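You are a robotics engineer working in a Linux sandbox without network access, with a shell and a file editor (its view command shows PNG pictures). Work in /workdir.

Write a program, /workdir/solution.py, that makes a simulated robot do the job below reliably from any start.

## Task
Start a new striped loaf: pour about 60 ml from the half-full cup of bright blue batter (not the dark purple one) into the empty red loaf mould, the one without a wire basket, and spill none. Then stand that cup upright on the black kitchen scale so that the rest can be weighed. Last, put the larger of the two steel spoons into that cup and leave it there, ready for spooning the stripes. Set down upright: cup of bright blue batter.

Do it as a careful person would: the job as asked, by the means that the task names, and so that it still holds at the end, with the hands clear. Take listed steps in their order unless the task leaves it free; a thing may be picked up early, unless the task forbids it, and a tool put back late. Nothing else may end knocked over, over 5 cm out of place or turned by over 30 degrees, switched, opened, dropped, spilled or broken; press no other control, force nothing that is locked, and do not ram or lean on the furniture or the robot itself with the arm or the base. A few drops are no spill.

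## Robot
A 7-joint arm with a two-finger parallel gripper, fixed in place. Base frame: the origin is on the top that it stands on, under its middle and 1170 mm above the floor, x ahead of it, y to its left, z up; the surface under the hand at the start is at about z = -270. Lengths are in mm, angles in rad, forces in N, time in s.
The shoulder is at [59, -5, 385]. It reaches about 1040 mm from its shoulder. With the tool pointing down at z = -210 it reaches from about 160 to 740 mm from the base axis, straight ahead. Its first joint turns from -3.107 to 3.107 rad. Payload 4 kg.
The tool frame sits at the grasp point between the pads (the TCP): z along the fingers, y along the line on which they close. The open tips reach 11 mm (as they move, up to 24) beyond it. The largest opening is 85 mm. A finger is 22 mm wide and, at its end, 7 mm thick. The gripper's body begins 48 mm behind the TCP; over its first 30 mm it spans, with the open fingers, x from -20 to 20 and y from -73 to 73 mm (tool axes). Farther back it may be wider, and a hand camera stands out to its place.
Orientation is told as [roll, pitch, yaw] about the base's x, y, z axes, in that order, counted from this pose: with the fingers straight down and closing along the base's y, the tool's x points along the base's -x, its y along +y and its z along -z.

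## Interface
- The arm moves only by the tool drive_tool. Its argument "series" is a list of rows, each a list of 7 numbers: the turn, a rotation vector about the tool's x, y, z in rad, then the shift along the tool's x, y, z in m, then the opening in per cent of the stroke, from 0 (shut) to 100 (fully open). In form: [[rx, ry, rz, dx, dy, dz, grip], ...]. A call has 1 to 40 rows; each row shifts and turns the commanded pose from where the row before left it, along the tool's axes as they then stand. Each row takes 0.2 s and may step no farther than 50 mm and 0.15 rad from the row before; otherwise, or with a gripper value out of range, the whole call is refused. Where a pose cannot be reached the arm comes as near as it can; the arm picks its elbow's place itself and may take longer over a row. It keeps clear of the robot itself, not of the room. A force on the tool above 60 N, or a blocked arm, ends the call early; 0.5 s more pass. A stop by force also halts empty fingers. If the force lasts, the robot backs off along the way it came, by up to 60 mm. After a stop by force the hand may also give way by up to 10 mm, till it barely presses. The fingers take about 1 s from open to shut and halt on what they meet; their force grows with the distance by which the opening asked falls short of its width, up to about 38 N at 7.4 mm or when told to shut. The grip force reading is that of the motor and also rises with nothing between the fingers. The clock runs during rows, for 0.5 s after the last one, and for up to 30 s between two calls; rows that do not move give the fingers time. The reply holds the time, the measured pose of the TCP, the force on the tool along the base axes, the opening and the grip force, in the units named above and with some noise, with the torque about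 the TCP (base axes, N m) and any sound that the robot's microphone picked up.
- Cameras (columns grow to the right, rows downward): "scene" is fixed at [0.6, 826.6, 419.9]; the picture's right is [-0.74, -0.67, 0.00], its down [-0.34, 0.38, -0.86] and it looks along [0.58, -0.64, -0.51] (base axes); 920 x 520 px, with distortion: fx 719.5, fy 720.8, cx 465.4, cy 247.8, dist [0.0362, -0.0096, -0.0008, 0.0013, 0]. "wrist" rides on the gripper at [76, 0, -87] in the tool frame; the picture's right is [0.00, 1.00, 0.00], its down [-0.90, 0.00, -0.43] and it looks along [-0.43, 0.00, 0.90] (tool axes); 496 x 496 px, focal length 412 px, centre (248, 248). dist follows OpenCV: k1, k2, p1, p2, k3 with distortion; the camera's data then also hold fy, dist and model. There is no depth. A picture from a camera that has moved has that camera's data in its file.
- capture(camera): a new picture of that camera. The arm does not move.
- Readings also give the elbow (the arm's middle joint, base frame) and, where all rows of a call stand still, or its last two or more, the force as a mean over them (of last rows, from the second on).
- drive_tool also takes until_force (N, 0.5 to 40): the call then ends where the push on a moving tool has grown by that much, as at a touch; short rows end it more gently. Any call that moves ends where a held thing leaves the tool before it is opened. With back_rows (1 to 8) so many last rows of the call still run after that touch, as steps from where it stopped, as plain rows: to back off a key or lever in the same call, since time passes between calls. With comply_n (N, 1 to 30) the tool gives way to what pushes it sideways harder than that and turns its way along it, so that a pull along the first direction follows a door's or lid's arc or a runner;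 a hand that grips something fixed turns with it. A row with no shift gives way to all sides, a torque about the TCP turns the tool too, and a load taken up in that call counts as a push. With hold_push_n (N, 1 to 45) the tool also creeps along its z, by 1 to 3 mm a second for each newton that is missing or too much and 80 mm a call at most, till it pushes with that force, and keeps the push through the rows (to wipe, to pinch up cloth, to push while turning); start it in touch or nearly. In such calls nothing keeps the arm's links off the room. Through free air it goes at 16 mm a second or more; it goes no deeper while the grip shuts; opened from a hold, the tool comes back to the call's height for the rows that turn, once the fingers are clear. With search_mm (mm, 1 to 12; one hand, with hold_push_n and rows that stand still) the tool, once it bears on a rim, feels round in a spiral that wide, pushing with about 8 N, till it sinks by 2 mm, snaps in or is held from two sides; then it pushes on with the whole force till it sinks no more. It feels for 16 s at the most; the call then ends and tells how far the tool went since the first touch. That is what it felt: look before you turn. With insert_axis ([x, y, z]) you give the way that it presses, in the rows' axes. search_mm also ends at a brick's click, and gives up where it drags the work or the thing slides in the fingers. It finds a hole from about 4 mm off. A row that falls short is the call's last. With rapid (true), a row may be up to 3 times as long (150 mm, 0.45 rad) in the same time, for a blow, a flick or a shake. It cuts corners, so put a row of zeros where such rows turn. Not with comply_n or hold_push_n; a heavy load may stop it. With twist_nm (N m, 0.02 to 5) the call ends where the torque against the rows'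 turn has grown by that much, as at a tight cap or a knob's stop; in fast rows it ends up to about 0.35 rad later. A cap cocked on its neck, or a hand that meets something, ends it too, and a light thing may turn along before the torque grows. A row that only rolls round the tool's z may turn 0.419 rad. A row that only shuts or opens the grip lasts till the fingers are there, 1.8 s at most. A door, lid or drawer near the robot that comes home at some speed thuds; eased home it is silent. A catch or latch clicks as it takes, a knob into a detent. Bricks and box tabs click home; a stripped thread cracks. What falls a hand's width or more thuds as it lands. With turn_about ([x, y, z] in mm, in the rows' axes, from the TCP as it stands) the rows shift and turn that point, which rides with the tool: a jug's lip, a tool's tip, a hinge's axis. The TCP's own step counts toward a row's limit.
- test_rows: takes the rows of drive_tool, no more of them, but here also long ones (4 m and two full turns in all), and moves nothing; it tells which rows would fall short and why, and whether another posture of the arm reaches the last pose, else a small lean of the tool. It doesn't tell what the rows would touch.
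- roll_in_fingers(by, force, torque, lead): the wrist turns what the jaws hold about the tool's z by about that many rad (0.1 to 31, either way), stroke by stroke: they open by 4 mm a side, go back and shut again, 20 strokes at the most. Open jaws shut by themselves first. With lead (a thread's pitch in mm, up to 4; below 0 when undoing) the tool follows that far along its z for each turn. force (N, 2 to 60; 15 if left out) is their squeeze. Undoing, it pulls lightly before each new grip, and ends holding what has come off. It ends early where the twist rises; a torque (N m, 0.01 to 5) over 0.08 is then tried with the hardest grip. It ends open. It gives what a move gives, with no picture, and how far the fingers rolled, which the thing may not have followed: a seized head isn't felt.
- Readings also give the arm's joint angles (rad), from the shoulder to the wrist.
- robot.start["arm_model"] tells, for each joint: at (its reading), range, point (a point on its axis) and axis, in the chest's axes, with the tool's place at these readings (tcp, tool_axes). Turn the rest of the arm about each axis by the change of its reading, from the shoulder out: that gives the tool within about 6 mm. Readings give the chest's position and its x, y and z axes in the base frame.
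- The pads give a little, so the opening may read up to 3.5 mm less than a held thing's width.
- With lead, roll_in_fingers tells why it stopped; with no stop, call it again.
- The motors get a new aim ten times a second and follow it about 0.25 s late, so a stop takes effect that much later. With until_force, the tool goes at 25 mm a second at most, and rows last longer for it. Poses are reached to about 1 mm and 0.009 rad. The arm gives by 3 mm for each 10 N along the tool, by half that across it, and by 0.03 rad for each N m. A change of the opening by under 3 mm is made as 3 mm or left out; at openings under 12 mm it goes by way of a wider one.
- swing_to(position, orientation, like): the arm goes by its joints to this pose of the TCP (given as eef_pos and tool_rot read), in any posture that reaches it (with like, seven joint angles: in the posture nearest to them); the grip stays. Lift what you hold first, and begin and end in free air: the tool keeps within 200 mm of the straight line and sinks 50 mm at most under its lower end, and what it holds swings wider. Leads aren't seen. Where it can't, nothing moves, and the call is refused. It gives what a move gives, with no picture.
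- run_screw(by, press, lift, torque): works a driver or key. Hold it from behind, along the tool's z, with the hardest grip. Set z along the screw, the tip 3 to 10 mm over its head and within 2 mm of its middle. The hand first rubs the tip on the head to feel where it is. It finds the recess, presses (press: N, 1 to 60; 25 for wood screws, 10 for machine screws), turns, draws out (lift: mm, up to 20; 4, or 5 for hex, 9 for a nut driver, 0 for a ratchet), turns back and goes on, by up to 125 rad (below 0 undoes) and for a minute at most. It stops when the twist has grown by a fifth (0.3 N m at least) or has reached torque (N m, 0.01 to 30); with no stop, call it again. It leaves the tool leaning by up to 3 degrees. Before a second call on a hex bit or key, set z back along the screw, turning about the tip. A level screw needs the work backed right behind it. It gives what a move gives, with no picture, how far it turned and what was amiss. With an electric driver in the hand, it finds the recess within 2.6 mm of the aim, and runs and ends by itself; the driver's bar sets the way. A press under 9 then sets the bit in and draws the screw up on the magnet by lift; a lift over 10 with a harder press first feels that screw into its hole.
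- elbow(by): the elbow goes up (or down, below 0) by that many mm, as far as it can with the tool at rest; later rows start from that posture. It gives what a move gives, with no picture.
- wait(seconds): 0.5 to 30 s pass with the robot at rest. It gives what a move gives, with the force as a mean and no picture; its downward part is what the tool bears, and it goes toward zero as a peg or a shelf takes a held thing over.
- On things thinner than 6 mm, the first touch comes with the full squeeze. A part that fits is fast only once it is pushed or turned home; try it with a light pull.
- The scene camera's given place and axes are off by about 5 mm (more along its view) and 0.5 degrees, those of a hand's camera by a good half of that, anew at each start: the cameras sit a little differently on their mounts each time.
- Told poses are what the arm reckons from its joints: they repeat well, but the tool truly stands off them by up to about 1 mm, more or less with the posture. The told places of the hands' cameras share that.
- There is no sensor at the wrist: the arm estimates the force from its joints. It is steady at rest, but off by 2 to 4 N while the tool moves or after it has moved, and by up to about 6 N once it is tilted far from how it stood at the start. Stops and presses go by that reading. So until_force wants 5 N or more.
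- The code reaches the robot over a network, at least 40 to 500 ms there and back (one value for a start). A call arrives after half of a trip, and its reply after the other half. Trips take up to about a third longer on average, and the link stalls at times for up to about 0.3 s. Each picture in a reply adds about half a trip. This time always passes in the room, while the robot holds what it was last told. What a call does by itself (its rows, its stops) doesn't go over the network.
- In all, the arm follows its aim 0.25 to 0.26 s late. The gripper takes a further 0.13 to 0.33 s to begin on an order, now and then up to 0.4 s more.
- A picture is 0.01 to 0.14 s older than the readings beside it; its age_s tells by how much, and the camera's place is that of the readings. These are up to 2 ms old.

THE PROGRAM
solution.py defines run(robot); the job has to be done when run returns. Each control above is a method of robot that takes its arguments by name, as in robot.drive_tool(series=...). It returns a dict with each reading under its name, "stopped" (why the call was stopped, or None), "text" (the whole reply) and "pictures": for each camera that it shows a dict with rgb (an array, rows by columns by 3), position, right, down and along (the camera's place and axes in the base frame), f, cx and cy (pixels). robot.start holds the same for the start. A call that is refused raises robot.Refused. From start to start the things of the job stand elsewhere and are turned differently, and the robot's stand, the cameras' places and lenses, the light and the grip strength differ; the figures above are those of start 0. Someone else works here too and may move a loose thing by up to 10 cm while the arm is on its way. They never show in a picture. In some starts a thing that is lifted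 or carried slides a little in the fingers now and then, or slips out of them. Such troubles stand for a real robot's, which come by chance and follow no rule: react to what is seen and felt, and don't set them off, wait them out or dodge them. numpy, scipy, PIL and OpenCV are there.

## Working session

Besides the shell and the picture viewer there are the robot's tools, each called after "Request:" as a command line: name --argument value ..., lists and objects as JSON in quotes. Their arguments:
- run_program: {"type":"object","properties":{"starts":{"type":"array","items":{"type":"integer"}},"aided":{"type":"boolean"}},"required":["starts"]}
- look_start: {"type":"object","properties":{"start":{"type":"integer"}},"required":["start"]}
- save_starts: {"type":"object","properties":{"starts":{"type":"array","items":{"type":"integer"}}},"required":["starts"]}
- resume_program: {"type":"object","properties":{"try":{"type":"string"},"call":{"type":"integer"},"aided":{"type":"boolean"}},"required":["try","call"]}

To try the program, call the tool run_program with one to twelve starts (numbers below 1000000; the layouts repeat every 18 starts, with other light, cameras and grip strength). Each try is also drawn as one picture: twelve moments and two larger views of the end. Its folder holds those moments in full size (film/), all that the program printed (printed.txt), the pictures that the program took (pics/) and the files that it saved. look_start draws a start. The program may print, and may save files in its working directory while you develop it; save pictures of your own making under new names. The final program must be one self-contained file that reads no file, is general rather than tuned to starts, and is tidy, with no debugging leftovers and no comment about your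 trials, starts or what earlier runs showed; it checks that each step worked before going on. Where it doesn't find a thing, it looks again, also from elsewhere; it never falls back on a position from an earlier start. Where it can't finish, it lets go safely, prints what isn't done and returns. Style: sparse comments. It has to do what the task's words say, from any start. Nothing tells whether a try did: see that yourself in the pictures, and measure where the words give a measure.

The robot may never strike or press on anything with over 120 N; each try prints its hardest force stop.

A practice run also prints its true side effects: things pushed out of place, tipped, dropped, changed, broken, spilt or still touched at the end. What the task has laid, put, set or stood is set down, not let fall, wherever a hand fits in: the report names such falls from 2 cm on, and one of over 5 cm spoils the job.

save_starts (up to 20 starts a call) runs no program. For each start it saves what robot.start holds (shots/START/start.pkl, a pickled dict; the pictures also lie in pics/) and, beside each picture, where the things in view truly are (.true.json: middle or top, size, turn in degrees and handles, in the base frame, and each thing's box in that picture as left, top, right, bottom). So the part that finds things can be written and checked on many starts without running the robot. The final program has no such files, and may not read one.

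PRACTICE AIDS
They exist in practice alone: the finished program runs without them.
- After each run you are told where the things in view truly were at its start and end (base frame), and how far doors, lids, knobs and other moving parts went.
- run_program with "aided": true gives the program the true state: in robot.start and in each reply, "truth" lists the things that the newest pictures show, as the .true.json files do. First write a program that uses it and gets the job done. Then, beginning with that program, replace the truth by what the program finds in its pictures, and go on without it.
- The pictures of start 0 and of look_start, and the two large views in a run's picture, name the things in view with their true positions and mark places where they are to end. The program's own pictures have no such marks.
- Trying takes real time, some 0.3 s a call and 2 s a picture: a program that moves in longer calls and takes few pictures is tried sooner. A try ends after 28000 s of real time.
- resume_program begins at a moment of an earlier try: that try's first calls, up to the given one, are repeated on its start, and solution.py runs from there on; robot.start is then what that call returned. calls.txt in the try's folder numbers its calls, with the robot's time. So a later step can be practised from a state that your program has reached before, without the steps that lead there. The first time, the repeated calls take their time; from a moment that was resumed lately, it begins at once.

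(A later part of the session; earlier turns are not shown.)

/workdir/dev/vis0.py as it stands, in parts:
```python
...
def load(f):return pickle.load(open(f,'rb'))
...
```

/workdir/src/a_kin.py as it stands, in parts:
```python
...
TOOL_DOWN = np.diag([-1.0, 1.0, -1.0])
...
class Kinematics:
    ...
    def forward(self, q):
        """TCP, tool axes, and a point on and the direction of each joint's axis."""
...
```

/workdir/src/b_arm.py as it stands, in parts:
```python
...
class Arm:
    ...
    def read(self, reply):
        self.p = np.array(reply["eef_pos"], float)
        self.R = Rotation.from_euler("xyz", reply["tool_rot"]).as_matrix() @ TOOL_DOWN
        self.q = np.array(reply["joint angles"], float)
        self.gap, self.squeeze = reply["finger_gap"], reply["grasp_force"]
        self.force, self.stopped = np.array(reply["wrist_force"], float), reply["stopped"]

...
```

```bash
cd /workdir && ls -la && ls runs src dev && cat src/a_kin.py src/b_arm.py dev/log.py dev/e7.py
```

```text
total 48
drwxr-xr-x  8 agent agent  4096 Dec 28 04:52 .
drwxr-xr-x 22 root  root   4096 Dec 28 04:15 ..
drwxr-xr-x  2 agent agent  4096 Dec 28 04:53 dev
drwxr-xr-x  2 agent agent  4096 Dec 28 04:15 pics
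drwxr-xr-x 15 agent agent  4096 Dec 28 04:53 runs
drwxr-xr-x 20 agent agent  4096 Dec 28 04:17 shots
-rw-r--r--  1 agent agent 10134 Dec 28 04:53 solution.py
drwxr-xr-x  2 agent agent  4096 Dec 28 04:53 src
drwxr-xr-x  3 agent agent  4096 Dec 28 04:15 start0
dev:
e1.py
e2.py
e3.py
e4.py
e5.py
e6.py
e7.py
g1.py
g2.py
g3.py
k1.py
k2.py
k3.py
k4.py
k5.py
k6.py
k7.py
kin.py
lib0.py
log.py
m0.png
m1.png
m2.png
m3.png
m4.png
model.py
mont.py
mont2.py
show.py
t2.py
t3.py
tab.py
tab2.py
tri.py
v.png
v2.png
vis0.py
w.png

runs:
002_start0
003_start6
004_start6
005_start6
006_start6
007_start6
008_start6
009_start6
010_start6
011_start0
011_start12
011_start15
011_start4

src:
a_kin.py
b_arm.py
"""Pour 60 ml of blue batter into the empty mould, stand the cup on the scale, put the large spoon in it."""
import cv2
import numpy as np
from scipy.ndimage import map_coordinates
from scipy.optimize import least_squares, minimize
from scipy.spatial.transform import Rotation

rad = np.radians
UP = np.array([0.0, 0.0, 1.0])
TOOL_DOWN = np.diag([-1.0, 1.0, -1.0])
COUNTER = -270.0


class Trouble(Exception):
    """A step that cannot be completed."""


def unit(v):
    return v / np.linalg.norm(v, axis=-1, keepdims=True)


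def turn(vector):
    return Rotation.from_rotvec(vector).as_matrix()


def turn_between(a, b):
    return Rotation.from_matrix(b @ a.T).as_rotvec()


def heading(azimuth):
    return np.array([np.cos(azimuth), np.sin(azimuth), 0.0])


def wrap(angle):
    return (angle + np.pi) % (2 * np.pi) - np.pi


def aim(azimuth, dip, roll=0.0):
    """Tool axes with the fingers dipping below the heading and, unrolled, the camera on top."""
    z = np.cos(dip) * heading(azimuth) - np.sin(dip) * UP
    x = np.sin(dip) * heading(azimuth) + np.cos(dip) * UP
    return np.column_stack([x, np.cross(z, x), z]) @ turn([0, 0, roll])


def line(start, goal, speed, spin):
    """Poses 0.2 s apart on a straight line, eased at both ends."""
    shift, twist = goal[0] - start[0], turn_between(start[1], goal[1])
    count = int(np.ceil(7.5 * max(np.linalg.norm(shift) / speed, np.linalg.norm(twist) / spin, 0.1)))
    u = np.arange(1, count + 1) / count
    return [(start[0] + k * shift, turn(k * twist) @ start[1]) for k in u * u * (3 - 2 * u)]


class Kinematics:
    def __init__(self, start):
        model = start["arm_model"]
        chest, origin = np.array(start["chest axes"]).T, np.array(start["chest position"])
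        self.at = np.array(model["at"])
        self.low, self.high = np.array(model["range"]).T
        self.points = np.array(model["point"]) @ chest.T + origin
        self.axes = unit(np.array(model["axis"]) @ chest.T)
        self.tcp = chest @ model["tcp"] + origin
        self.tool = Rotation.from_matrix(chest @ np.array(model["tool_axes"]).T).as_matrix()
        tcp, tool, points, axes = self.forward(np.zeros(7))
        self.shoulder = np.array([*points[0, :2], points[1, 2]])
        self.upper, self.fore, self.hand = np.diff([points[1, 2], points[3, 2], points[5, 2], tcp[2]])
        self.wrist_signs = np.sign(np.diag(axes[4:] @ tool[:, [2, 1, 2]]))

    def forward(self, q):
        """TCP, tool axes, and a point on and the direction of each joint's axis."""
        R, shift = np.eye(3), np.zeros(3)
        points, axes = np.zeros((7, 3)), np.zeros((7, 3))
        for i, step in enumerate(turn(self.axes * (q - self.at)[:, None])):
            points[i], axes[i] = R @ self.points[i] + shift, R @ self.axes[i]
            R = R @ step
            shift = points[i] - R @ self.points[i]
        return R @ self.tcp + shift, R @ self.tool, points, axes

    def solve(self, p, R, q):
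        """The joint angles nearest to q that reach the pose, or None."""
        low, high = self.low + 0.04, self.high - 0.04
        for _ in range(25):
            tcp, tool, points, axes = self.forward(q)
            error = np.r_[(p - tcp) / 400, turn_between(tool, R)]
            if np.abs(error).max() < 1e-3:
                return q
            J = np.vstack([np.cross(axes, tcp - points).T / 400, axes.T])
            for _ in range(2):
                step = J.T @ np.linalg.solve(J @ J.T + 5e-4 * np.eye(6), error)
                J[:, ((q <= low) & (step < 0)) | ((q >= high) & (step > 0))] = 0
            q = np.clip(q + step * min(1, 0.3 / (np.abs(step).max() + 1e-9)), low, high)
        return None

    def postures(self, p, R, swivel):
        """Both wrist solutions with the elbow swung out of the vertical plane by the swivel angle."""
        reach = p - self.hand * R[:, 2] - self.shoulder
        span, way = np.linalg.norm(reach), unit(reach)
        if span > self.upper + self.fore - 1:
            return []
        along = (span ** 2 + self.upper ** 2 - self.fore ** 2) / (2 * span)
        out = turn(-swivel * way) @ unit(UP - way * way[2])
        elbow = along * way + np.sqrt(max(self.upper ** 2 - along ** 2, 0)) * out
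        q = np.zeros(7)
        q[:2] = np.arctan2(elbow[1], elbow[0]), np.arccos(elbow[2] / self.upper)
        fore = (turn(q[0] * UP) @ turn([0, q[1], 0])).T @ unit(reach - elbow)
        q[2:4] = -np.arctan2(fore[1], fore[0]), np.arccos(fore[2])
        rest = self.forward(q)[1].T @ R
        first, bend, last = np.arctan2(rest[1, 2], rest[0, 2]), np.arccos(np.clip(rest[2, 2], -1, 1)), \
            np.arctan2(rest[2, 1], -rest[2, 0])
        found = []
        for wrist in ((first, bend, last), (first + np.pi, -bend, last + np.pi)):
            guess = np.r_[q[:4], wrap(np.array(wrist)) * self.wrist_signs]
            if self.margin(guess) > 0:
                found.append(self.solve(p, R, guess))
        return [q for q in found if q is not None]

    def margin(self, q):
        return np.minimum(q - self.low, self.high - q).min()


LAMP = np.array([[225.0, -200.0, 575.0], [500.0, 240.0, 1500.0]])


class Arm:
    def __init__(self, robot):
        self.robot = robot
        self.kin = Kinematics(robot.start)
        self.opening = 85.0
        self.read(robot.start)

    def read(self, reply):
        self.p = np.array(reply["eef_pos"], float)
        self.R = Rotation.from_euler("xyz", reply["tool_rot"]).as_matrix() @ TOOL_DOWN
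        self.q = np.array(reply["joint angles"], float)
        self.gap, self.squeeze = reply["finger_gap"], reply["grasp_force"]
        self.force, self.stopped = np.array(reply["wrist_force"], float), reply["stopped"]

    def rows(self, poses):
        p, R, series = self.p, self.R, []
        for p_next, R_next in poses:
            step = np.r_[R.T @ turn_between(R, R_next), R.T @ (p_next - p) / 1000, self.opening / 0.85]
            series.append(np.minimum(step, 100).tolist())
            p, R = p_next, R_next
        return series

    def follow(self, poses, **stops):
        """Drive through the poses; False if the arm was stopped on the way."""
        for first in range(0, len(poses), 40):
            self.read(self.robot.drive_tool(series=self.rows(poses[first:first + 40]), **stops))
            if self.stopped:
                return False
        return True

    def move(self, p, R=None, speed=150, spin=0.5, **stops):
        goal = (np.array(p, float), self.R if R is None else R)
        return self.follow(line((self.p, self.R), goal, speed, spin), **stops)

    def jaws(self, opening, rows=2):
        self.opening = float(np.clip(opening, 0, 85))
        self.follow([(self.p, self.R)] * rows)

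    def wait(self, seconds):
        self.read(self.robot.wait(seconds=seconds))

    def look(self, camera="wrist"):
        return View(self.robot.capture(camera=camera)["pictures"][camera])

    def headroom(self, q):
        """Distance of the arm's links from the lamp over the counter."""
        joints = self.kin.forward(q)[2]
        links = np.vstack([np.linspace(joints[1], joints[3], 6), np.linspace(joints[3], joints[5], 5)])
        return np.linalg.norm(links - np.clip(links, *LAMP), axis=1).min()

    def postures(self, p, R):
        """Postures that reach the pose, the most comfortable first."""
        found = [(q, swivel) for swivel in (0.0, 0.25, -0.25, 0.5, 0.8, -0.5) for q in self.kin.postures(p, R, swivel)]
        found = [(q, swivel) for q, swivel in found if abs(q[5]) < 1.85 and self.headroom(q) > 90]
        found.sort(key=lambda f: abs(f[1]) + 3 * max(0.4 - self.kin.margin(f[0]), 0) + 2 * max(0.3 - abs(f[0][5]), 0)
                   + 0.1 * np.abs(f[0] - self.q).sum())
        return [q for q, _ in found]

    def swing(self, q, splits=3):
        """Go by the joints to a posture, in halves if the whole swing is refused."""
        p, R = self.kin.forward(q)[:2]
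        angles = Rotation.from_matrix(R @ TOOL_DOWN).as_euler("xyz")
        try:
            self.read(self.robot.swing_to(position=p.tolist(), orientation=angles.tolist(), like=q.tolist()))
        except self.robot.Refused:
            if not splits:
                raise Trouble("the arm finds no way to its next posture")
            self.swing((self.q + q) / 2, splits - 1)
            self.swing(q, splits - 1)
        if self.stopped:
            raise Trouble(f"the arm was stopped: {self.stopped}")

    def unfold(self, goal):
        """Reach the first posture: a high elbow leaves the lamp sideways, a reversed shoulder turns upright."""
        outward = np.r_[1.65, 1.15, 0.4, 1.3, self.q[4:]]
        upright = np.r_[1.65, 0.06, 0.4, 1.7, self.q[4:]]
        if self.q[1] < 0:
            for q in (outward, upright):
                self.swing(np.r_[q[0] - np.pi, -q[1], q[2] - np.pi, q[3:]])
            self.swing(upright)
        if self.q[1] < 1.2:
            self.swing(outward)
        self.swing(goal)


import pickle as _pk
np.set_printoptions(precision=2,suppress=True,linewidth=170)
_N=[0];_TRUTH=[None]
_look=Arm.look
def _look2(self,camera='wrist'):
    r=self.robot.capture(camera=camera);pic=r['pictures'][camera]
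    import sys
    name=f'{_N[0]:02d}_{sys._getframe(1).f_code.co_name}_{camera[0]}';_N[0]+=1
    _pk.dump(dict(pic=pic,p=self.p,R=self.R,truth=r.get('truth'),gap=self.gap),open(name+'.pkl','wb'))
    _TRUTH[0]=r.get('truth')
    return View(pic)
Arm.look=_look2
_read=Arm.read
def _read2(self,r):
    _read(self,r);self.reply=r
    extra=[l for l in r.get('text','').split('\n') if any(w in l for w in('sound','leant','short','heard','thud'))]
    open('moves.txt','a').write(f"{r['clock']} {self.p} q{self.q} F{self.force} gap {self.gap} {self.squeeze} {self.stopped} {extra}\n")
Arm.read=_read2
class View:
    def __init__(s,p):pass
def run(robot):
    a=Arm(robot)
    for k,(p,az,dip) in enumerate([((610,500,20),-15,55),((410,480,30),-10,55),((370,250,30),-30,55),((600,330,20),0,55)]):
        q=[q for q in a.postures(np.array(p,float),aim(rad(az),rad(dip))) if q[5]<0][0]
        a.swing(q) if k else a.unfold(q)
        a.look()
    a.look('scene')
    print(a.reply['clock'])
```

```bash
cd /workdir && cat runs/011_start0/moves.txt; cat runs/011_start0/printed.txt; cat runs/011_start0/calls.txt; echo; cat runs/011_start4/moves.txt; cat runs/011_start4/printed.txt; cat dev/k7.py; cat dev/vis0.py; cat dev/show.py
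```

```text
0.0 [751.6  39.6 139.7] q[-0.16  1.32 -0.93  0.65  0.9   1.42  2.79] F[0. 0. 0.] gap 85.1 0.1 None []
5.3 [612.2 444.7  64.7] q[ 0.27  1.26 -0.39  1.07 -0.36  0.69  2.74] F[-2.3  0.7  0.4] gap 85.1 0.1 the arm was blocked (forearm on something outside); the commanded pose is now the measured one ['the forearm leant on something, up to 51 N']
Traceback (most recent call last):
  File "solution.py", line 232, in run
    a.swing(q) if k else a.unfold(q)
                         ~~~~~~~~^^^
  File "solution.py", line 205, in unfold
    self.swing(goal)
    ~~~~~~~~~~^^^^^^
  File "solution.py", line 193, in swing
    raise Trouble(f"the arm was stopped: {self.stopped}")
<run_path>.Trouble: the arm was stopped: the arm was blocked (forearm on something outside); the commanded pose is now the measured one
1 5.3 s swing_to

0.0 [535.2  95.8 166.3] q[-2.3  -1.14 -1.79  1.67 -1.15  1.33 -2.41] F[0. 0. 0.] gap 85.1 0.2 None []
3.2 [-103.4  558.9  107.5] q[-1.46 -1.16 -2.67  1.29 -1.2   1.38 -2.4 ] F[-0.4 -0.6 -2.8] gap 85.1 0.0 None []
5.5 [-108.2  566.8  385.1] q[-1.41 -0.63 -2.6   1.49 -1.22  1.4  -2.4 ] F[-0.2  0.3 -0.6] gap 85.1 0.0 None []
Traceback (most recent call last):
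  File "solution.py", line 186, in swing
    self.read(self.robot.swing_to(position=p.tolist(), orientation=angles.tolist(), like=q.tolist()))
              ~~~~~~~~~~~~~~~~~~~^^^^^^^^^^^^^^^^^^^^^^^^^^^^^^^^^^^^^^^^^^^^^^^^^^^^^^^^^^^^^^^^^^^
Refused: it found no way there; nothing moved

During handling of the above exception, another exception occurred:

Traceback (most recent call last):
  File "solution.py", line 186, in swing
    self.read(self.robot.swing_to(position=p.tolist(), orientation=angles.tolist(), like=q.tolist()))
              ~~~~~~~~~~~~~~~~~~~^^^^^^^^^^^^^^^^^^^^^^^^^^^^^^^^^^^^^^^^^^^^^^^^^^^^^^^^^^^^^^^^^^^
Refused: it found no way there; nothing moved

During handling of the above exception, another exception occurred:

Traceback (most recent call last):
  File "solution.py", line 186, in swing
    self.read(self.robot.swing_to(position=p.tolist(), orientation=angles.tolist(), like=q.tolist()))
              ~~~~~~~~~~~~~~~~~~~^^^^^^^^^^^^^^^^^^^^^^^^^^^^^^^^^^^^^^^^^^^^^^^^^^^^^^^^^^^^^^^^^^^
Refused: it found no way there; nothing moved

During handling of the above exception, another exception occurred:

Traceback (most recent call last):
  File "solution.py", line 186, in swing
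    self.read(self.robot.swing_to(position=p.tolist(), orientation=angles.tolist(), like=q.tolist()))
              ~~~~~~~~~~~~~~~~~~~^^^^^^^^^^^^^^^^^^^^^^^^^^^^^^^^^^^^^^^^^^^^^^^^^^^^^^^^^^^^^^^^^^^
Refused: it found no way there; nothing moved

During handling of the above exception, another exception occurred:

Traceback (most recent call last):
  File "solution.py", line 232, in run
    a.swing(q) if k else a.unfold(q)
                         ~~~~~~~~^^^
  File "solution.py", line 201, in unfold
    self.swing(np.r_[q[0] - np.pi, -q[1], q[2] - np.pi, q[3:]])
    ~~~~~~~~~~^^^^^^^^^^^^^^^^^^^^^^^^^^^^^^^^^^^^^^^^^^^^^^^^^
  File "solution.py", line 191, in swing
    self.swing(q, splits - 1)
    ~~~~~~~~~~^^^^^^^^^^^^^^^
  File "solution.py", line 190, in swing
    self.swing((self.q + q) / 2, splits - 1)
    ~~~~~~~~~~^^^^^^^^^^^^^^^^^^^^^^^^^^^^^^
  File "solution.py", line 190, in swing
    self.swing((self.q + q) / 2, splits - 1)
    ~~~~~~~~~~^^^^^^^^^^^^^^^^^^^^^^^^^^^^^^
  File "solution.py", line 189, in swing
    raise Trouble("the arm finds no way to its next posture")
<run_path>.Trouble: the arm finds no way to its next posture
import pickle,json
exec(open('src/a_kin.py').read());exec(open('src/b_arm.py').read())
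np.set_printoptions(precision=2,suppress=True,linewidth=150)
class R_:pass
for s in range(18):
    r=R_();r.start=pickle.load(open(f'shots/{s}/start.pkl','rb'));a=Arm(r)
    t={x['name']:x for x in json.load(open(f'shots/{s}/pics/000_scene.true.json'))['things']}
    off=np.array(t['kitchen scale pan']['top'])-[420,182,-251]
    g=a.postures(np.array([610,500,20.]),aim(rad(-15),rad(55)))
    g=[q for q in g if q[5]<0][0]
    if s==0:print(g,a.kin.forward(g)[2][3])
    keep=LAMP.copy();LAMP[:]=np.array([[278,-195,578],[498,188,610]])+off
    path=[a.q.copy()]
    def sw(q,splits=0):path.append(q);a.q=q
    a.swing=sw;a.unfold(g)
    Q=np.vstack([np.linspace(path[i],path[i+1],30) for i in range(len(path)-1)])
    h=[a.headroom(q) for q in Q];T=np.array([a.kin.forward(q)[0] for q in Q])
    print(s,round(h[0]),round(min(h)),'tcp min',T.min(0).round(),'max',T.max(0).round())
    LAMP[:]=keep
import numpy as np,cv2,pickle
from scipy.ndimage import map_coordinates,gaussian_filter1d
from scipy.optimize import least_squares
from scipy.spatial.transform import Rotation as Rot
np.set_printoptions(precision=2,suppress=True,linewidth=170)
def load(f):return pickle.load(open(f,'rb'))
class View:
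    def __init__(s,pic):
        s.rgb=pic['rgb'];s.o=np.array(pic['position'],float)
        s.A=np.array([pic['right'],pic['down'],pic['along']],float)
        s.f=pic['f'];s.c=np.array([pic['cx'],pic['cy']])-.5
    def px(s,X):
        x=(np.asarray(X)-s.o)@s.A.T
        return s.f*x[...,:2]/np.maximum(x[...,2:],1)+s.c
    def depth(s,X):return (np.asarray(X)-s.o)@s.A[2]
    def ray(s,uv):
        x=(np.asarray(uv,float)-s.c)/s.f
        return np.concatenate([x,np.ones_like(x[...,:1])],-1)@s.A
    def on(s,uv,z):
        d=s.ray(uv);return s.o+d*((z-s.o[2])/d[...,2:])
def samp(im,uv):
    return map_coordinates(im,[uv[...,1],uv[...,0]],order=1,mode='nearest')
def circle(c,n,r,t):
    e1=np.cross([0,1,0],n);e1/=np.linalg.norm(e1);e2=np.cross(n,e1)
    return c+r*(np.cos(t)[:,None]*e1+np.sin(t)[:,None]*e2)
def rim_points(v,c,n,r,span):
    t=np.linspace(0,2*np.pi,180,endpoint=False)
    X=circle(c,n,r,t);uv=v.px(X);tg=np.roll(uv,-1,0)-np.roll(uv,1,0);tg/=np.linalg.norm(tg,axis=1)[:,None]
    nr=np.c_[tg[:,1],-tg[:,0]];w=np.maximum(1.1*v.f/v.depth(X),.9)
    g=cv2.GaussianBlur(v.rgb.min(2).astype(np.float32),(0,0),.7)
    s=np.arange(-span,span+.1,.5)
    at=lambda k:samp(g,uv[:,None]+nr[:,None]*(s[None]+k*w[:,None])[...,None])
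    mid=(at(-.6)+at(0)+at(.6))/3
    sc=np.minimum(mid-at(-1.7),mid-at(1.7))+.25*(2*mid-at(-1.7)-at(1.7))
    k=sc.argmax(1);pts=uv+nr*s[k][:,None]
    ok=(sc.max(1)>12)&(pts>4).all(1)&(pts<491).all(1)
    return pts[ok]
def rim_res(v,pts,c,n,r):
    d=v.ray(pts);X=v.o+d*(((c-v.o)@n)/(d@n))[:,None]
    q=X-c;near=c+r*q/np.linalg.norm(q,axis=1)[:,None]
    tg=v.px(near+np.cross(n,near-c)*1e-3)-v.px(near);tg/=np.linalg.norm(tg,axis=1)[:,None]
    e=pts-v.px(near);return e[:,0]*tg[:,1]-e[:,1]*tg[:,0]
def fit_rim(v,c,n,r,spans=(25,10,4),tilt=True):
    c=np.array(c,float);n=np.array(n,float)
    for sp in spans:
        pts=rim_points(v,c,n,r,sp)
        e1=np.cross([0,1,0],n);e1/=np.linalg.norm(e1);e2=np.cross(n,e1)
        def un(x):
            m=n+(x[3]*e1+x[4]*e2)/50*tilt;return c+x[:3],m/np.linalg.norm(m)
        o=least_squares(lambda x:np.r_[rim_res(v,pts,*un(x),r),x*.02],np.zeros(5),loss='cauchy',f_scale=max(sp/6,.7))
        c,n=un(o.x)
    e=rim_res(v,pts,c,n,r)
    return c,n,pts,np.mean(np.abs(e)<1.2)*len(pts)/180
RR=43.6
def wall(depth,r0=42.6,k=.09):return r0-k*depth
def volume(n,drop,r0=42.6,k=.09,D=97.):
    # liquid under the level plane that lies drop below the rim's centre
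    d=np.linspace(0,D,195);r=wall(d,r0,k);s=max(np.hypot(n[0],n[1]),1e-6)
    x=np.clip((drop-d*n[2])/s/r,-1,1)
    return np.trapezoid(r*r*(np.arccos(x)-x*np.sqrt(1-x*x)),d)/1000
def shore(c,n,drop,t,fw,r0=42.6,k=.09):
    e1=fw-n*(fw@n);e1/=np.linalg.norm(e1);e2=np.cross(n,e1)
    u=np.cos(t)[:,None]*e1+np.sin(t)[:,None]*e2
    d=(drop+r0*u[:,2])/(n[2]+k*u[:,2])
    return c+u*wall(d,r0,k)[:,None]-n*d[:,None],d
import sys,pickle,cv2,numpy as np
# show.py out cols scale files...
out,cols,sc=sys.argv[1],int(sys.argv[2]),float(sys.argv[3])
ims=[]
for f in sys.argv[4:]:
    im=pickle.load(open(f,'rb'))['pic']['rgb'][:,:,::-1].copy() if f.endswith('pkl') else cv2.imread(f)
    im=cv2.resize(im,None,fx=sc,fy=sc,interpolation=cv2.INTER_CUBIC if sc>1 else cv2.INTER_AREA)
    cv2.putText(im,'/'.join(f.split('/')[1:]).replace('pics/','').replace('start','s')[:-4],(4,14),0,.45,(0,255,255),1)
    ims.append(im)
H=max(i.shape[0] for i in ims);W=max(i.shape[1] for i in ims)
rows=(len(ims)+cols-1)//cols
M=np.zeros((H*rows,W*cols,3),np.uint8)
for k,i in enumerate(ims):M[k//cols*H:k//cols*H+i.shape[0],k%cols*W:k%cols*W+i.shape[1]]=i
cv2.imwrite(out,M)
```

```bash
cd /workdir && ls runs/011_start0 runs/011_start12 runs/011_start12/*/ && python3 dev/show.py dev/v.png 3 1 runs/011_start12/0*_w.pkl runs/011_start15/0[01]*_w.pkl; cat dev/e6.py
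```

```text
runs/011_start0:
calls.txt
film
film.png
moves.txt
pics
printed.txt
solution.py

runs/011_start12:
00_run_w.pkl
01_run_w.pkl
02_run_w.pkl
03_run_w.pkl
04_run_s.pkl
calls.txt
film
film.png
moves.txt
pics
printed.txt
solution.py

runs/011_start12/film/:
00_0s.png
01_0s.png
02_10s.png
03_10s.png
04_16s.png
05_16s.png
06_27s.png
07_27s.png
08_27s.png
09_27s.png
10_27s.png
11_27s.png

runs/011_start12/pics/:
000_scene.json
000_scene.png
000_wrist.json
000_wrist.png
004_wrist.json
004_wrist.png
006_wrist.json
006_wrist.png
009_wrist.json
009_wrist.png
012_wrist.json
012_wrist.png
013_scene.json
013_scene.png
TG=rad(22)
def pourpose(L,az,tp,al,sgn=1):
    c=(np.cos(al)-np.sin(TG)*np.sin(tp))/(np.cos(TG)*np.cos(tp))
    R=aim(az,tp,sgn*np.arccos(np.clip(c,-1,1)))
    n=R@[np.cos(TG),0,-np.sin(TG)];fw=R@[np.sin(TG),0,np.cos(TG)]
    dn=np.array([0,0,-1.])+n*n[2];dn/=np.linalg.norm(dn)
    return L-dn*44-n*41-fw*7,R
def weigh(a,name):
    R=aim(rad(-55),rad(22));c=np.array([420,182,-195.])-5*np.array([np.cos(rad(-55)),np.sin(rad(-55)),0])
    a.move(c+[0,0,60],R,v=100,w=.4);a.move(c+[0,0,.5],R,v=40)
    a.jaws(100,3);a.robot.wait(seconds=1.5);a.shot('scene',name+'s');a.shot('wrist',name)
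    return c,R
def run(robot):
    a=Arm(robot);a.grip=68/.85;a.jaws(a.grip,2);lg=a.log;a.log=lambda *x:None
    L=np.array([720,380,-140.])
    for t in (20,45,60,66,70,73,76,79,82,85,88,91):
        p,R=pourpose(L+[0,0,max(0,80-t)*1.4],rad(20),rad(25),rad(t))
        a.move(p,R,v=60,w=.2);a.take(robot.wait(seconds=1.5))
        if t>60:a.shot('wrist',f'p{t}')
        if t>72:a.shot('scene',f's{t}')
        print(t,a.r['clock'],a.r['wrist_force'],a.r['finger_gap'],a.q.round(2),[l for l in a.r['text'].split('\n') if 'sound' in l or 'hear' in l])
    for t in (70,40,10):
        a.move(*pourpose(L+[0,0,max(0,80-t)*1.4],rad(20),rad(25),rad(t)),v=80,w=.4)
    R0=aim(rad(20),TG)
    a.move(a.p,R0);a.take(robot.wait(seconds=1));a.shot('wrist','back')
    a.move([500,330,-70],aim(0,TG));a.shot('wrist','back2')
    c,R=weigh(a,'w1')
    a.move(c-R[:,2]*80,R,v=50);a.move(a.p+[0,0,150]);a.move([640,370,0],aim(0,rad(65)));a.shot('wrist','mould')
```

View /workdir/dev/v.png

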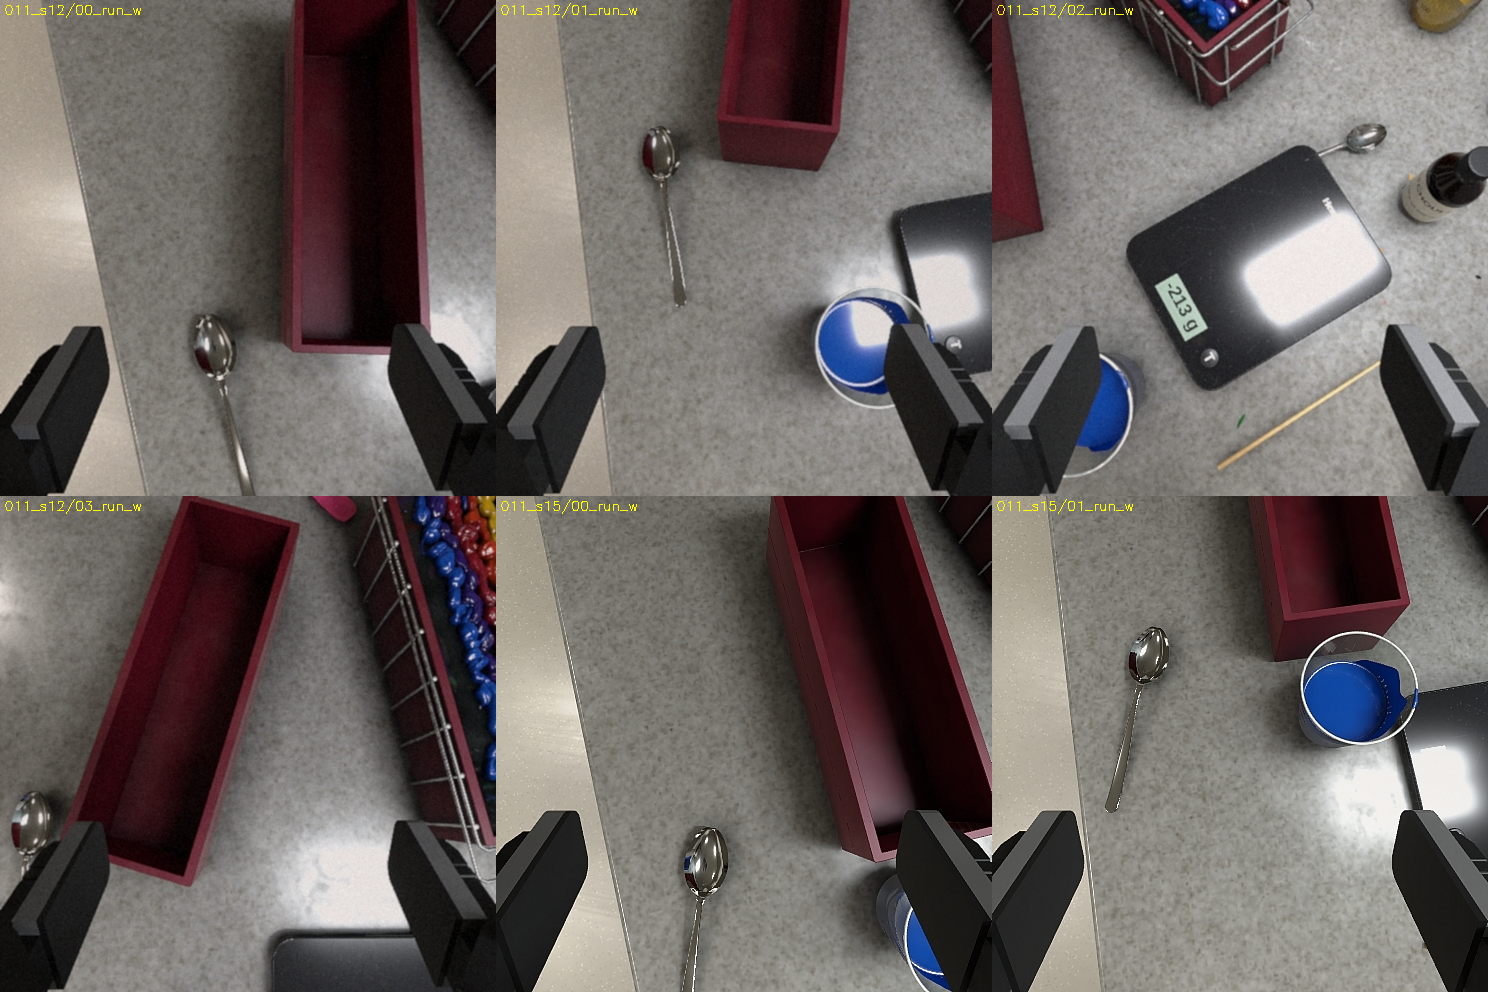

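View /workdir/start0/pics/000_scene.png

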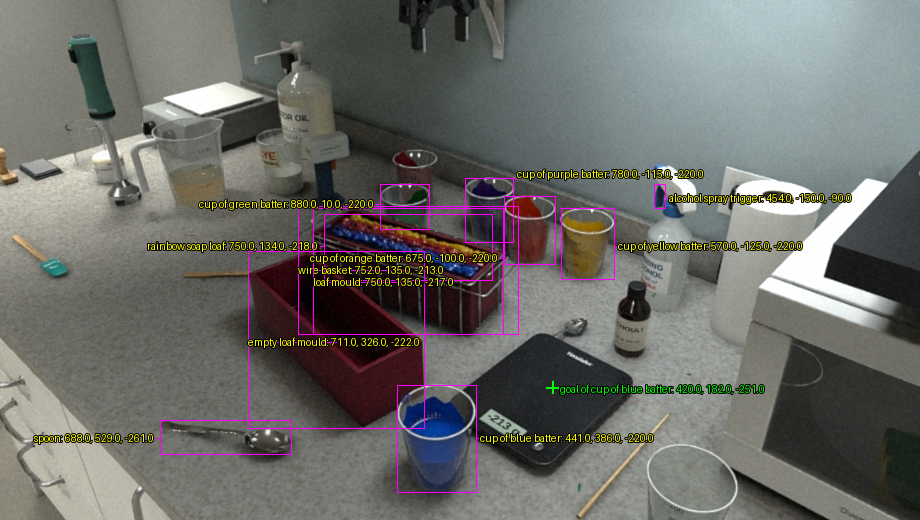

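```bash
cd /workdir && cat > dev/c1.py <<'E'
import pickle,json
exec(open('src/a_kin.py').read());exec(open('src/b_arm.py').read())
np.set_printoptions(precision=2,suppress=True,linewidth=170)
class R_:pass
for s in range(18):
    r=R_();r.start=pickle.load(open(f'shots/{s}/start.pkl','rb'));a=Arm(r)
    w=r.start['pictures']['wrist'];sc=r.start['pictures']['scene']
    print(s,a.R.T@(np.array(w['position'])-a.p),a.R.T@w['along'],round(w['f']),w['rgb'].shape,w.get('dist'),'|',np.round(sc['position']),round(sc['f']),a.q,a.p.round())
print({k:(v if k!='rgb' else 0) for k,v in sc.items()})
print({k:(v if k!='rgb' else 0) for k,v in w.items()})
print(a.kin.low,a.kin.high)
E
python3 dev/c1.py
```

```text
0 [ 76.02  -1.25 -87.05] [-0.43  0.    0.9 ] 412 (496, 496, 3) None | [  1. 827. 420.] 720 [-0.16  1.32 -0.93  0.65  0.9   1.42  2.79] [752.  40. 140.]
1 [ 75.3   -0.18 -87.1 ] [-0.43 -0.    0.9 ] 412 (496, 496, 3) None | [1022.   35.  610.] 595 [ 1.24  0.64 -0.1   2.    0.12  0.51  1.71] [162. 388. 139.]
2 [ 76.3    1.07 -86.9 ] [-0.43 -0.    0.9 ] 412 (496, 496, 3) None | [268. 899. 550.] 658 [ 0.39  1.28  1.01  0.68 -0.96  1.48 -2.97] [746.  99. 155.]
3 [ 78.2   0.9 -86.2] [-0.43 -0.    0.9 ] 412 (496, 496, 3) None | [149. 768. 611.] 720 [ 0.94  1.06  1.13  1.82 -1.12  1.07 -2.5 ] [506. 132. 120.]
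4 [ 76.7  -1.4 -86.9] [-0.43  0.    0.9 ] 412 (496, 496, 3) None | [213. 704. 677.] 671 [-2.3  -1.14 -1.79  1.67 -1.15  1.33 -2.41] [535.  96. 166.]
5 [ 76.3   0.9 -87.3] [-0.43  0.    0.9 ] 412 (496, 496, 3) None | [-15. 465. 606.] 680 [ 1.06  1.05  1.16  1.9  -1.15  1.06 -2.52] [472. 162. 120.]
6 [ 77.2    0.49 -87.3 ] [-0.43 -0.    0.9 ] 412 (496, 496, 3) None | [512. 878. 657.] 661 [ 1.31  0.86 -0.12  1.55  0.13  0.74  1.66] [161. 519. 120.]
7 [ 76.3   -0.63 -87.  ] [-0.43 -0.    0.9 ] 412 (496, 496, 3) None | [1027.  819.  501.] 568 [ 1.25  0.86  0.03  1.38 -0.03  0.9   1.94] [249. 533. 154.]
8 [ 75.3   0.1 -87. ] [-0.43  0.    0.9 ] 412 (496, 496, 3) None | [-83. 508. 578.] 616 [ 0.09  1.3  -0.67  0.65  0.66  1.32  2.65] [730. 180. 120.]
9 [ 75.5  -0.1 -86.8] [-0.43  0.    0.9 ] 412 (496, 496, 3) None | [ 72. 913. 472.] 578 [ 1.33  0.96  1.04  1.92 -1.06  0.95 -2.88] [397. 274. 124.]
10 [ 75.6    0.82 -87.  ] [-0.43 -0.    0.9 ] 412 (496, 496, 3) None | [-32. 683. 483.] 699 [ 0.83  0.7  -0.03  1.95  0.04  0.49  2.25] [335. 316. 120.]
11 [ 77.7    0.17 -87.1 ] [-0.43  0.    0.9 ] 412 (496, 496, 3) None | [945. 732. 475.] 540 [ 1.45  0.86  1.12  2.33 -1.23  0.81 -2.56] [297. 199. 124.]
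12 [ 77.27   0.9  -86.85] [-0.43  0.    0.9 ] 412 (496, 496, 3) None | [1278.  324.  396.] 566 [ 0.8   0.69  0.04  1.97 -0.06  0.48  2.43] [358. 288. 120.]
13 [ 76.82  -1.15 -87.25] [-0.43  0.    0.9 ] 412 (496, 496, 3) None | [1108.  391.  669.] 519 [-2.19 -0.96 -1.95  2.26 -1.25  0.93 -2.06] [370.  72. 120.]
14 [ 75.8    0.15 -86.8 ] [-0.43 -0.    0.9 ] 412 (496, 496, 3) None | [400. 904. 545.] 615 [-0.09  1.34 -0.9   0.66  0.9   1.38  2.72] [748.  88. 120.]
15 [ 77.3    0.67 -86.9 ] [-0.43 -0.    0.9 ] 412 (496, 496, 3) None | [ 212. 1004.  435.] 665 [ 1.01  0.79  0.64  1.91  2.41 -0.69  0.08] [422. 242. 124.]
16 [ 77.2    0.39 -87.1 ] [-0.43 -0.    0.9 ] 412 (496, 496, 3) None | [-84. 602. 559.] 624 [ 0.29  1.32  0.99  0.71 -0.96  1.41 -2.85] [752.  21. 120.]
17 [ 76.03   1.1  -87.05] [-0.43  0.    0.9 ] 412 (496, 496, 3) None | [ 17. 722. 511.] 720 [-1.99 -0.96 -1.95  2.25 -1.24  0.93 -2.28] [351. 136. 120.]
{'position': array([ 16.8, 722. , 511.1]), 'right': array([-0.77, -0.64,  0.  ]), 'down': array([-0.42,  0.49, -0.76]), 'along': array([ 0.49, -0.58, -0.65]), 'f': 719.5, 'cx': 465.4, 'cy': 247.8, 'fy': 720.8, 'dist': array([ 0.04, -0.01, -0.  ,  0.  ,  0.  ]), 'model': 'radial', 'age_s': 0.046, 'rgb': 0}
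{'position': array([274.6, 136.8, 207. ]), 'right': array([-0.,  1.,  0.]), 'down': array([ 0.9 , -0.  ,  0.43]), 'along': array([ 0.43,  0.  , -0.9 ]), 'f': 411.8, 'cx': 248.0, 'cy': 248.0, 'age_s': 0.048, 'rgb': 0}
[-3.05 -2.2  -3.05  0.03 -3.05 -2.04 -3.05] [3.05 2.2  3.05 2.53 3.05 2.04 3.05]
```

View /workdir/runs/011_start0/film.png

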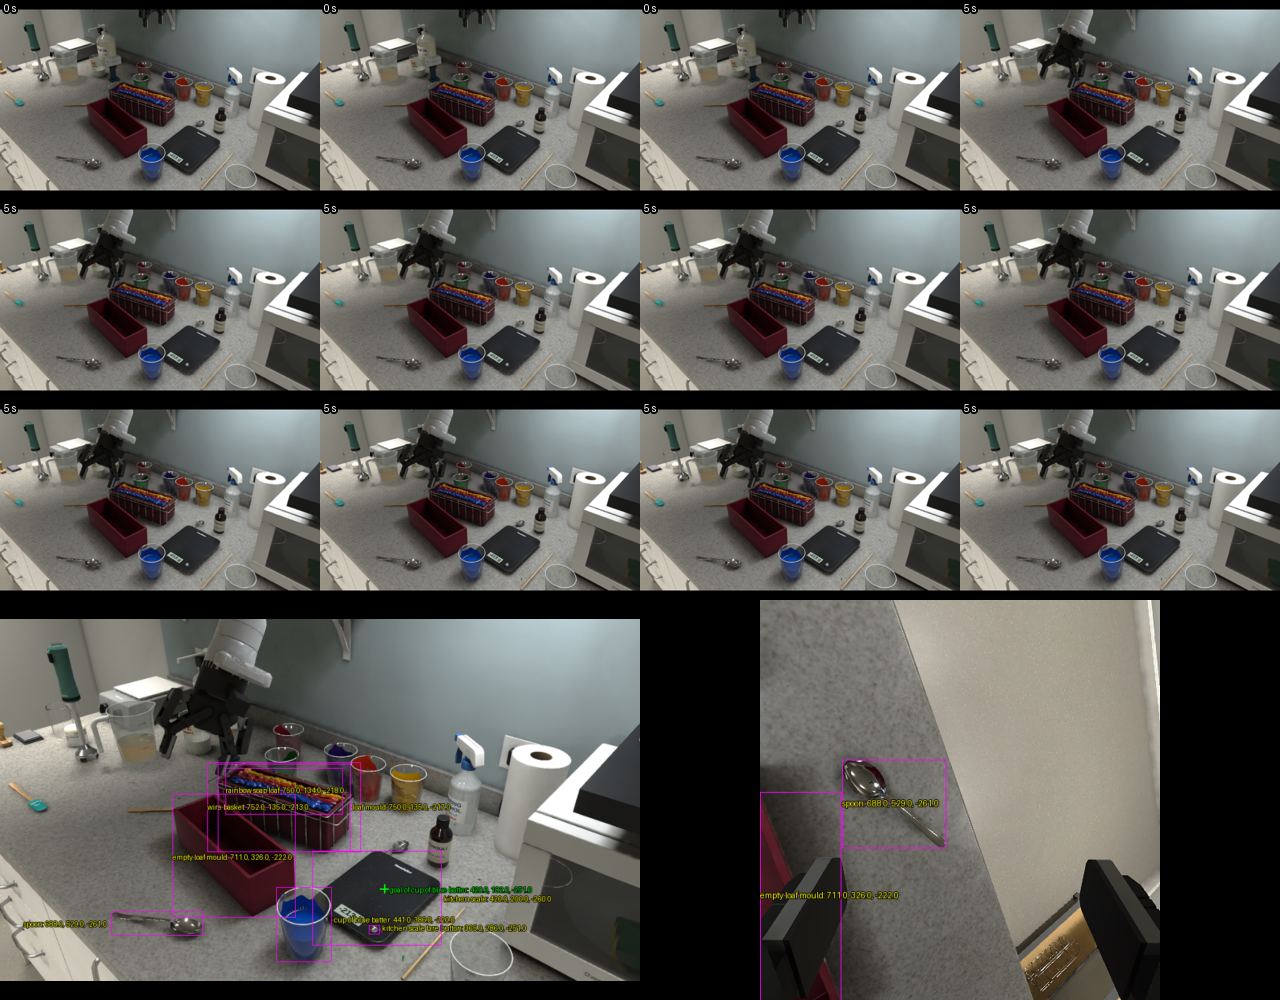

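```bash
cd /workdir
cat > dev/e8.py <<'E'
class View:
    def __init__(s,p):pass
def sw(a,q,like=True):
    p,R=a.kin.forward(q)[:2]
    ang=Rotation.from_matrix(R@TOOL_DOWN).as_euler('xyz')
    try:
        kw=dict(like=q.tolist()) if like else {}
        a.read(a.robot.swing_to(position=p.tolist(),orientation=ang.tolist(),**kw))
        print('ok ',q,a.q,a.p.round(),a.reply['clock'],a.stopped);return True
    except a.robot.Refused as e:
        print('REF',q,p.round(),ang,e);return False
def run(robot):
    a=Arm(robot)
    w=a.q[4:].copy()
    sw(a,np.r_[1.65-np.pi,-1.15,.4-np.pi,1.3,w])
    for q2 in (-.8,-.6,-.5,-.4,-.3,-.2,-.1):
        sw(a,np.r_[1.65-np.pi,q2,.4-np.pi,1.7,w])
    for q2 in (-.5,-.3,-.1):
        sw(a,np.r_[1.65-np.pi,q2,.4-np.pi,1.7,0,1.0,w[2]])
    for q2 in (-.5,-.3,-.1):
        sw(a,np.r_[1.65-np.pi,q2,.4-np.pi,2.1,0,.8,w[2]])
    print(a.reply['text'])
E
cat src/a_kin.py src/b_arm.py dev/log.py dev/e8.py > solution.py
```

```text
(no output)
```

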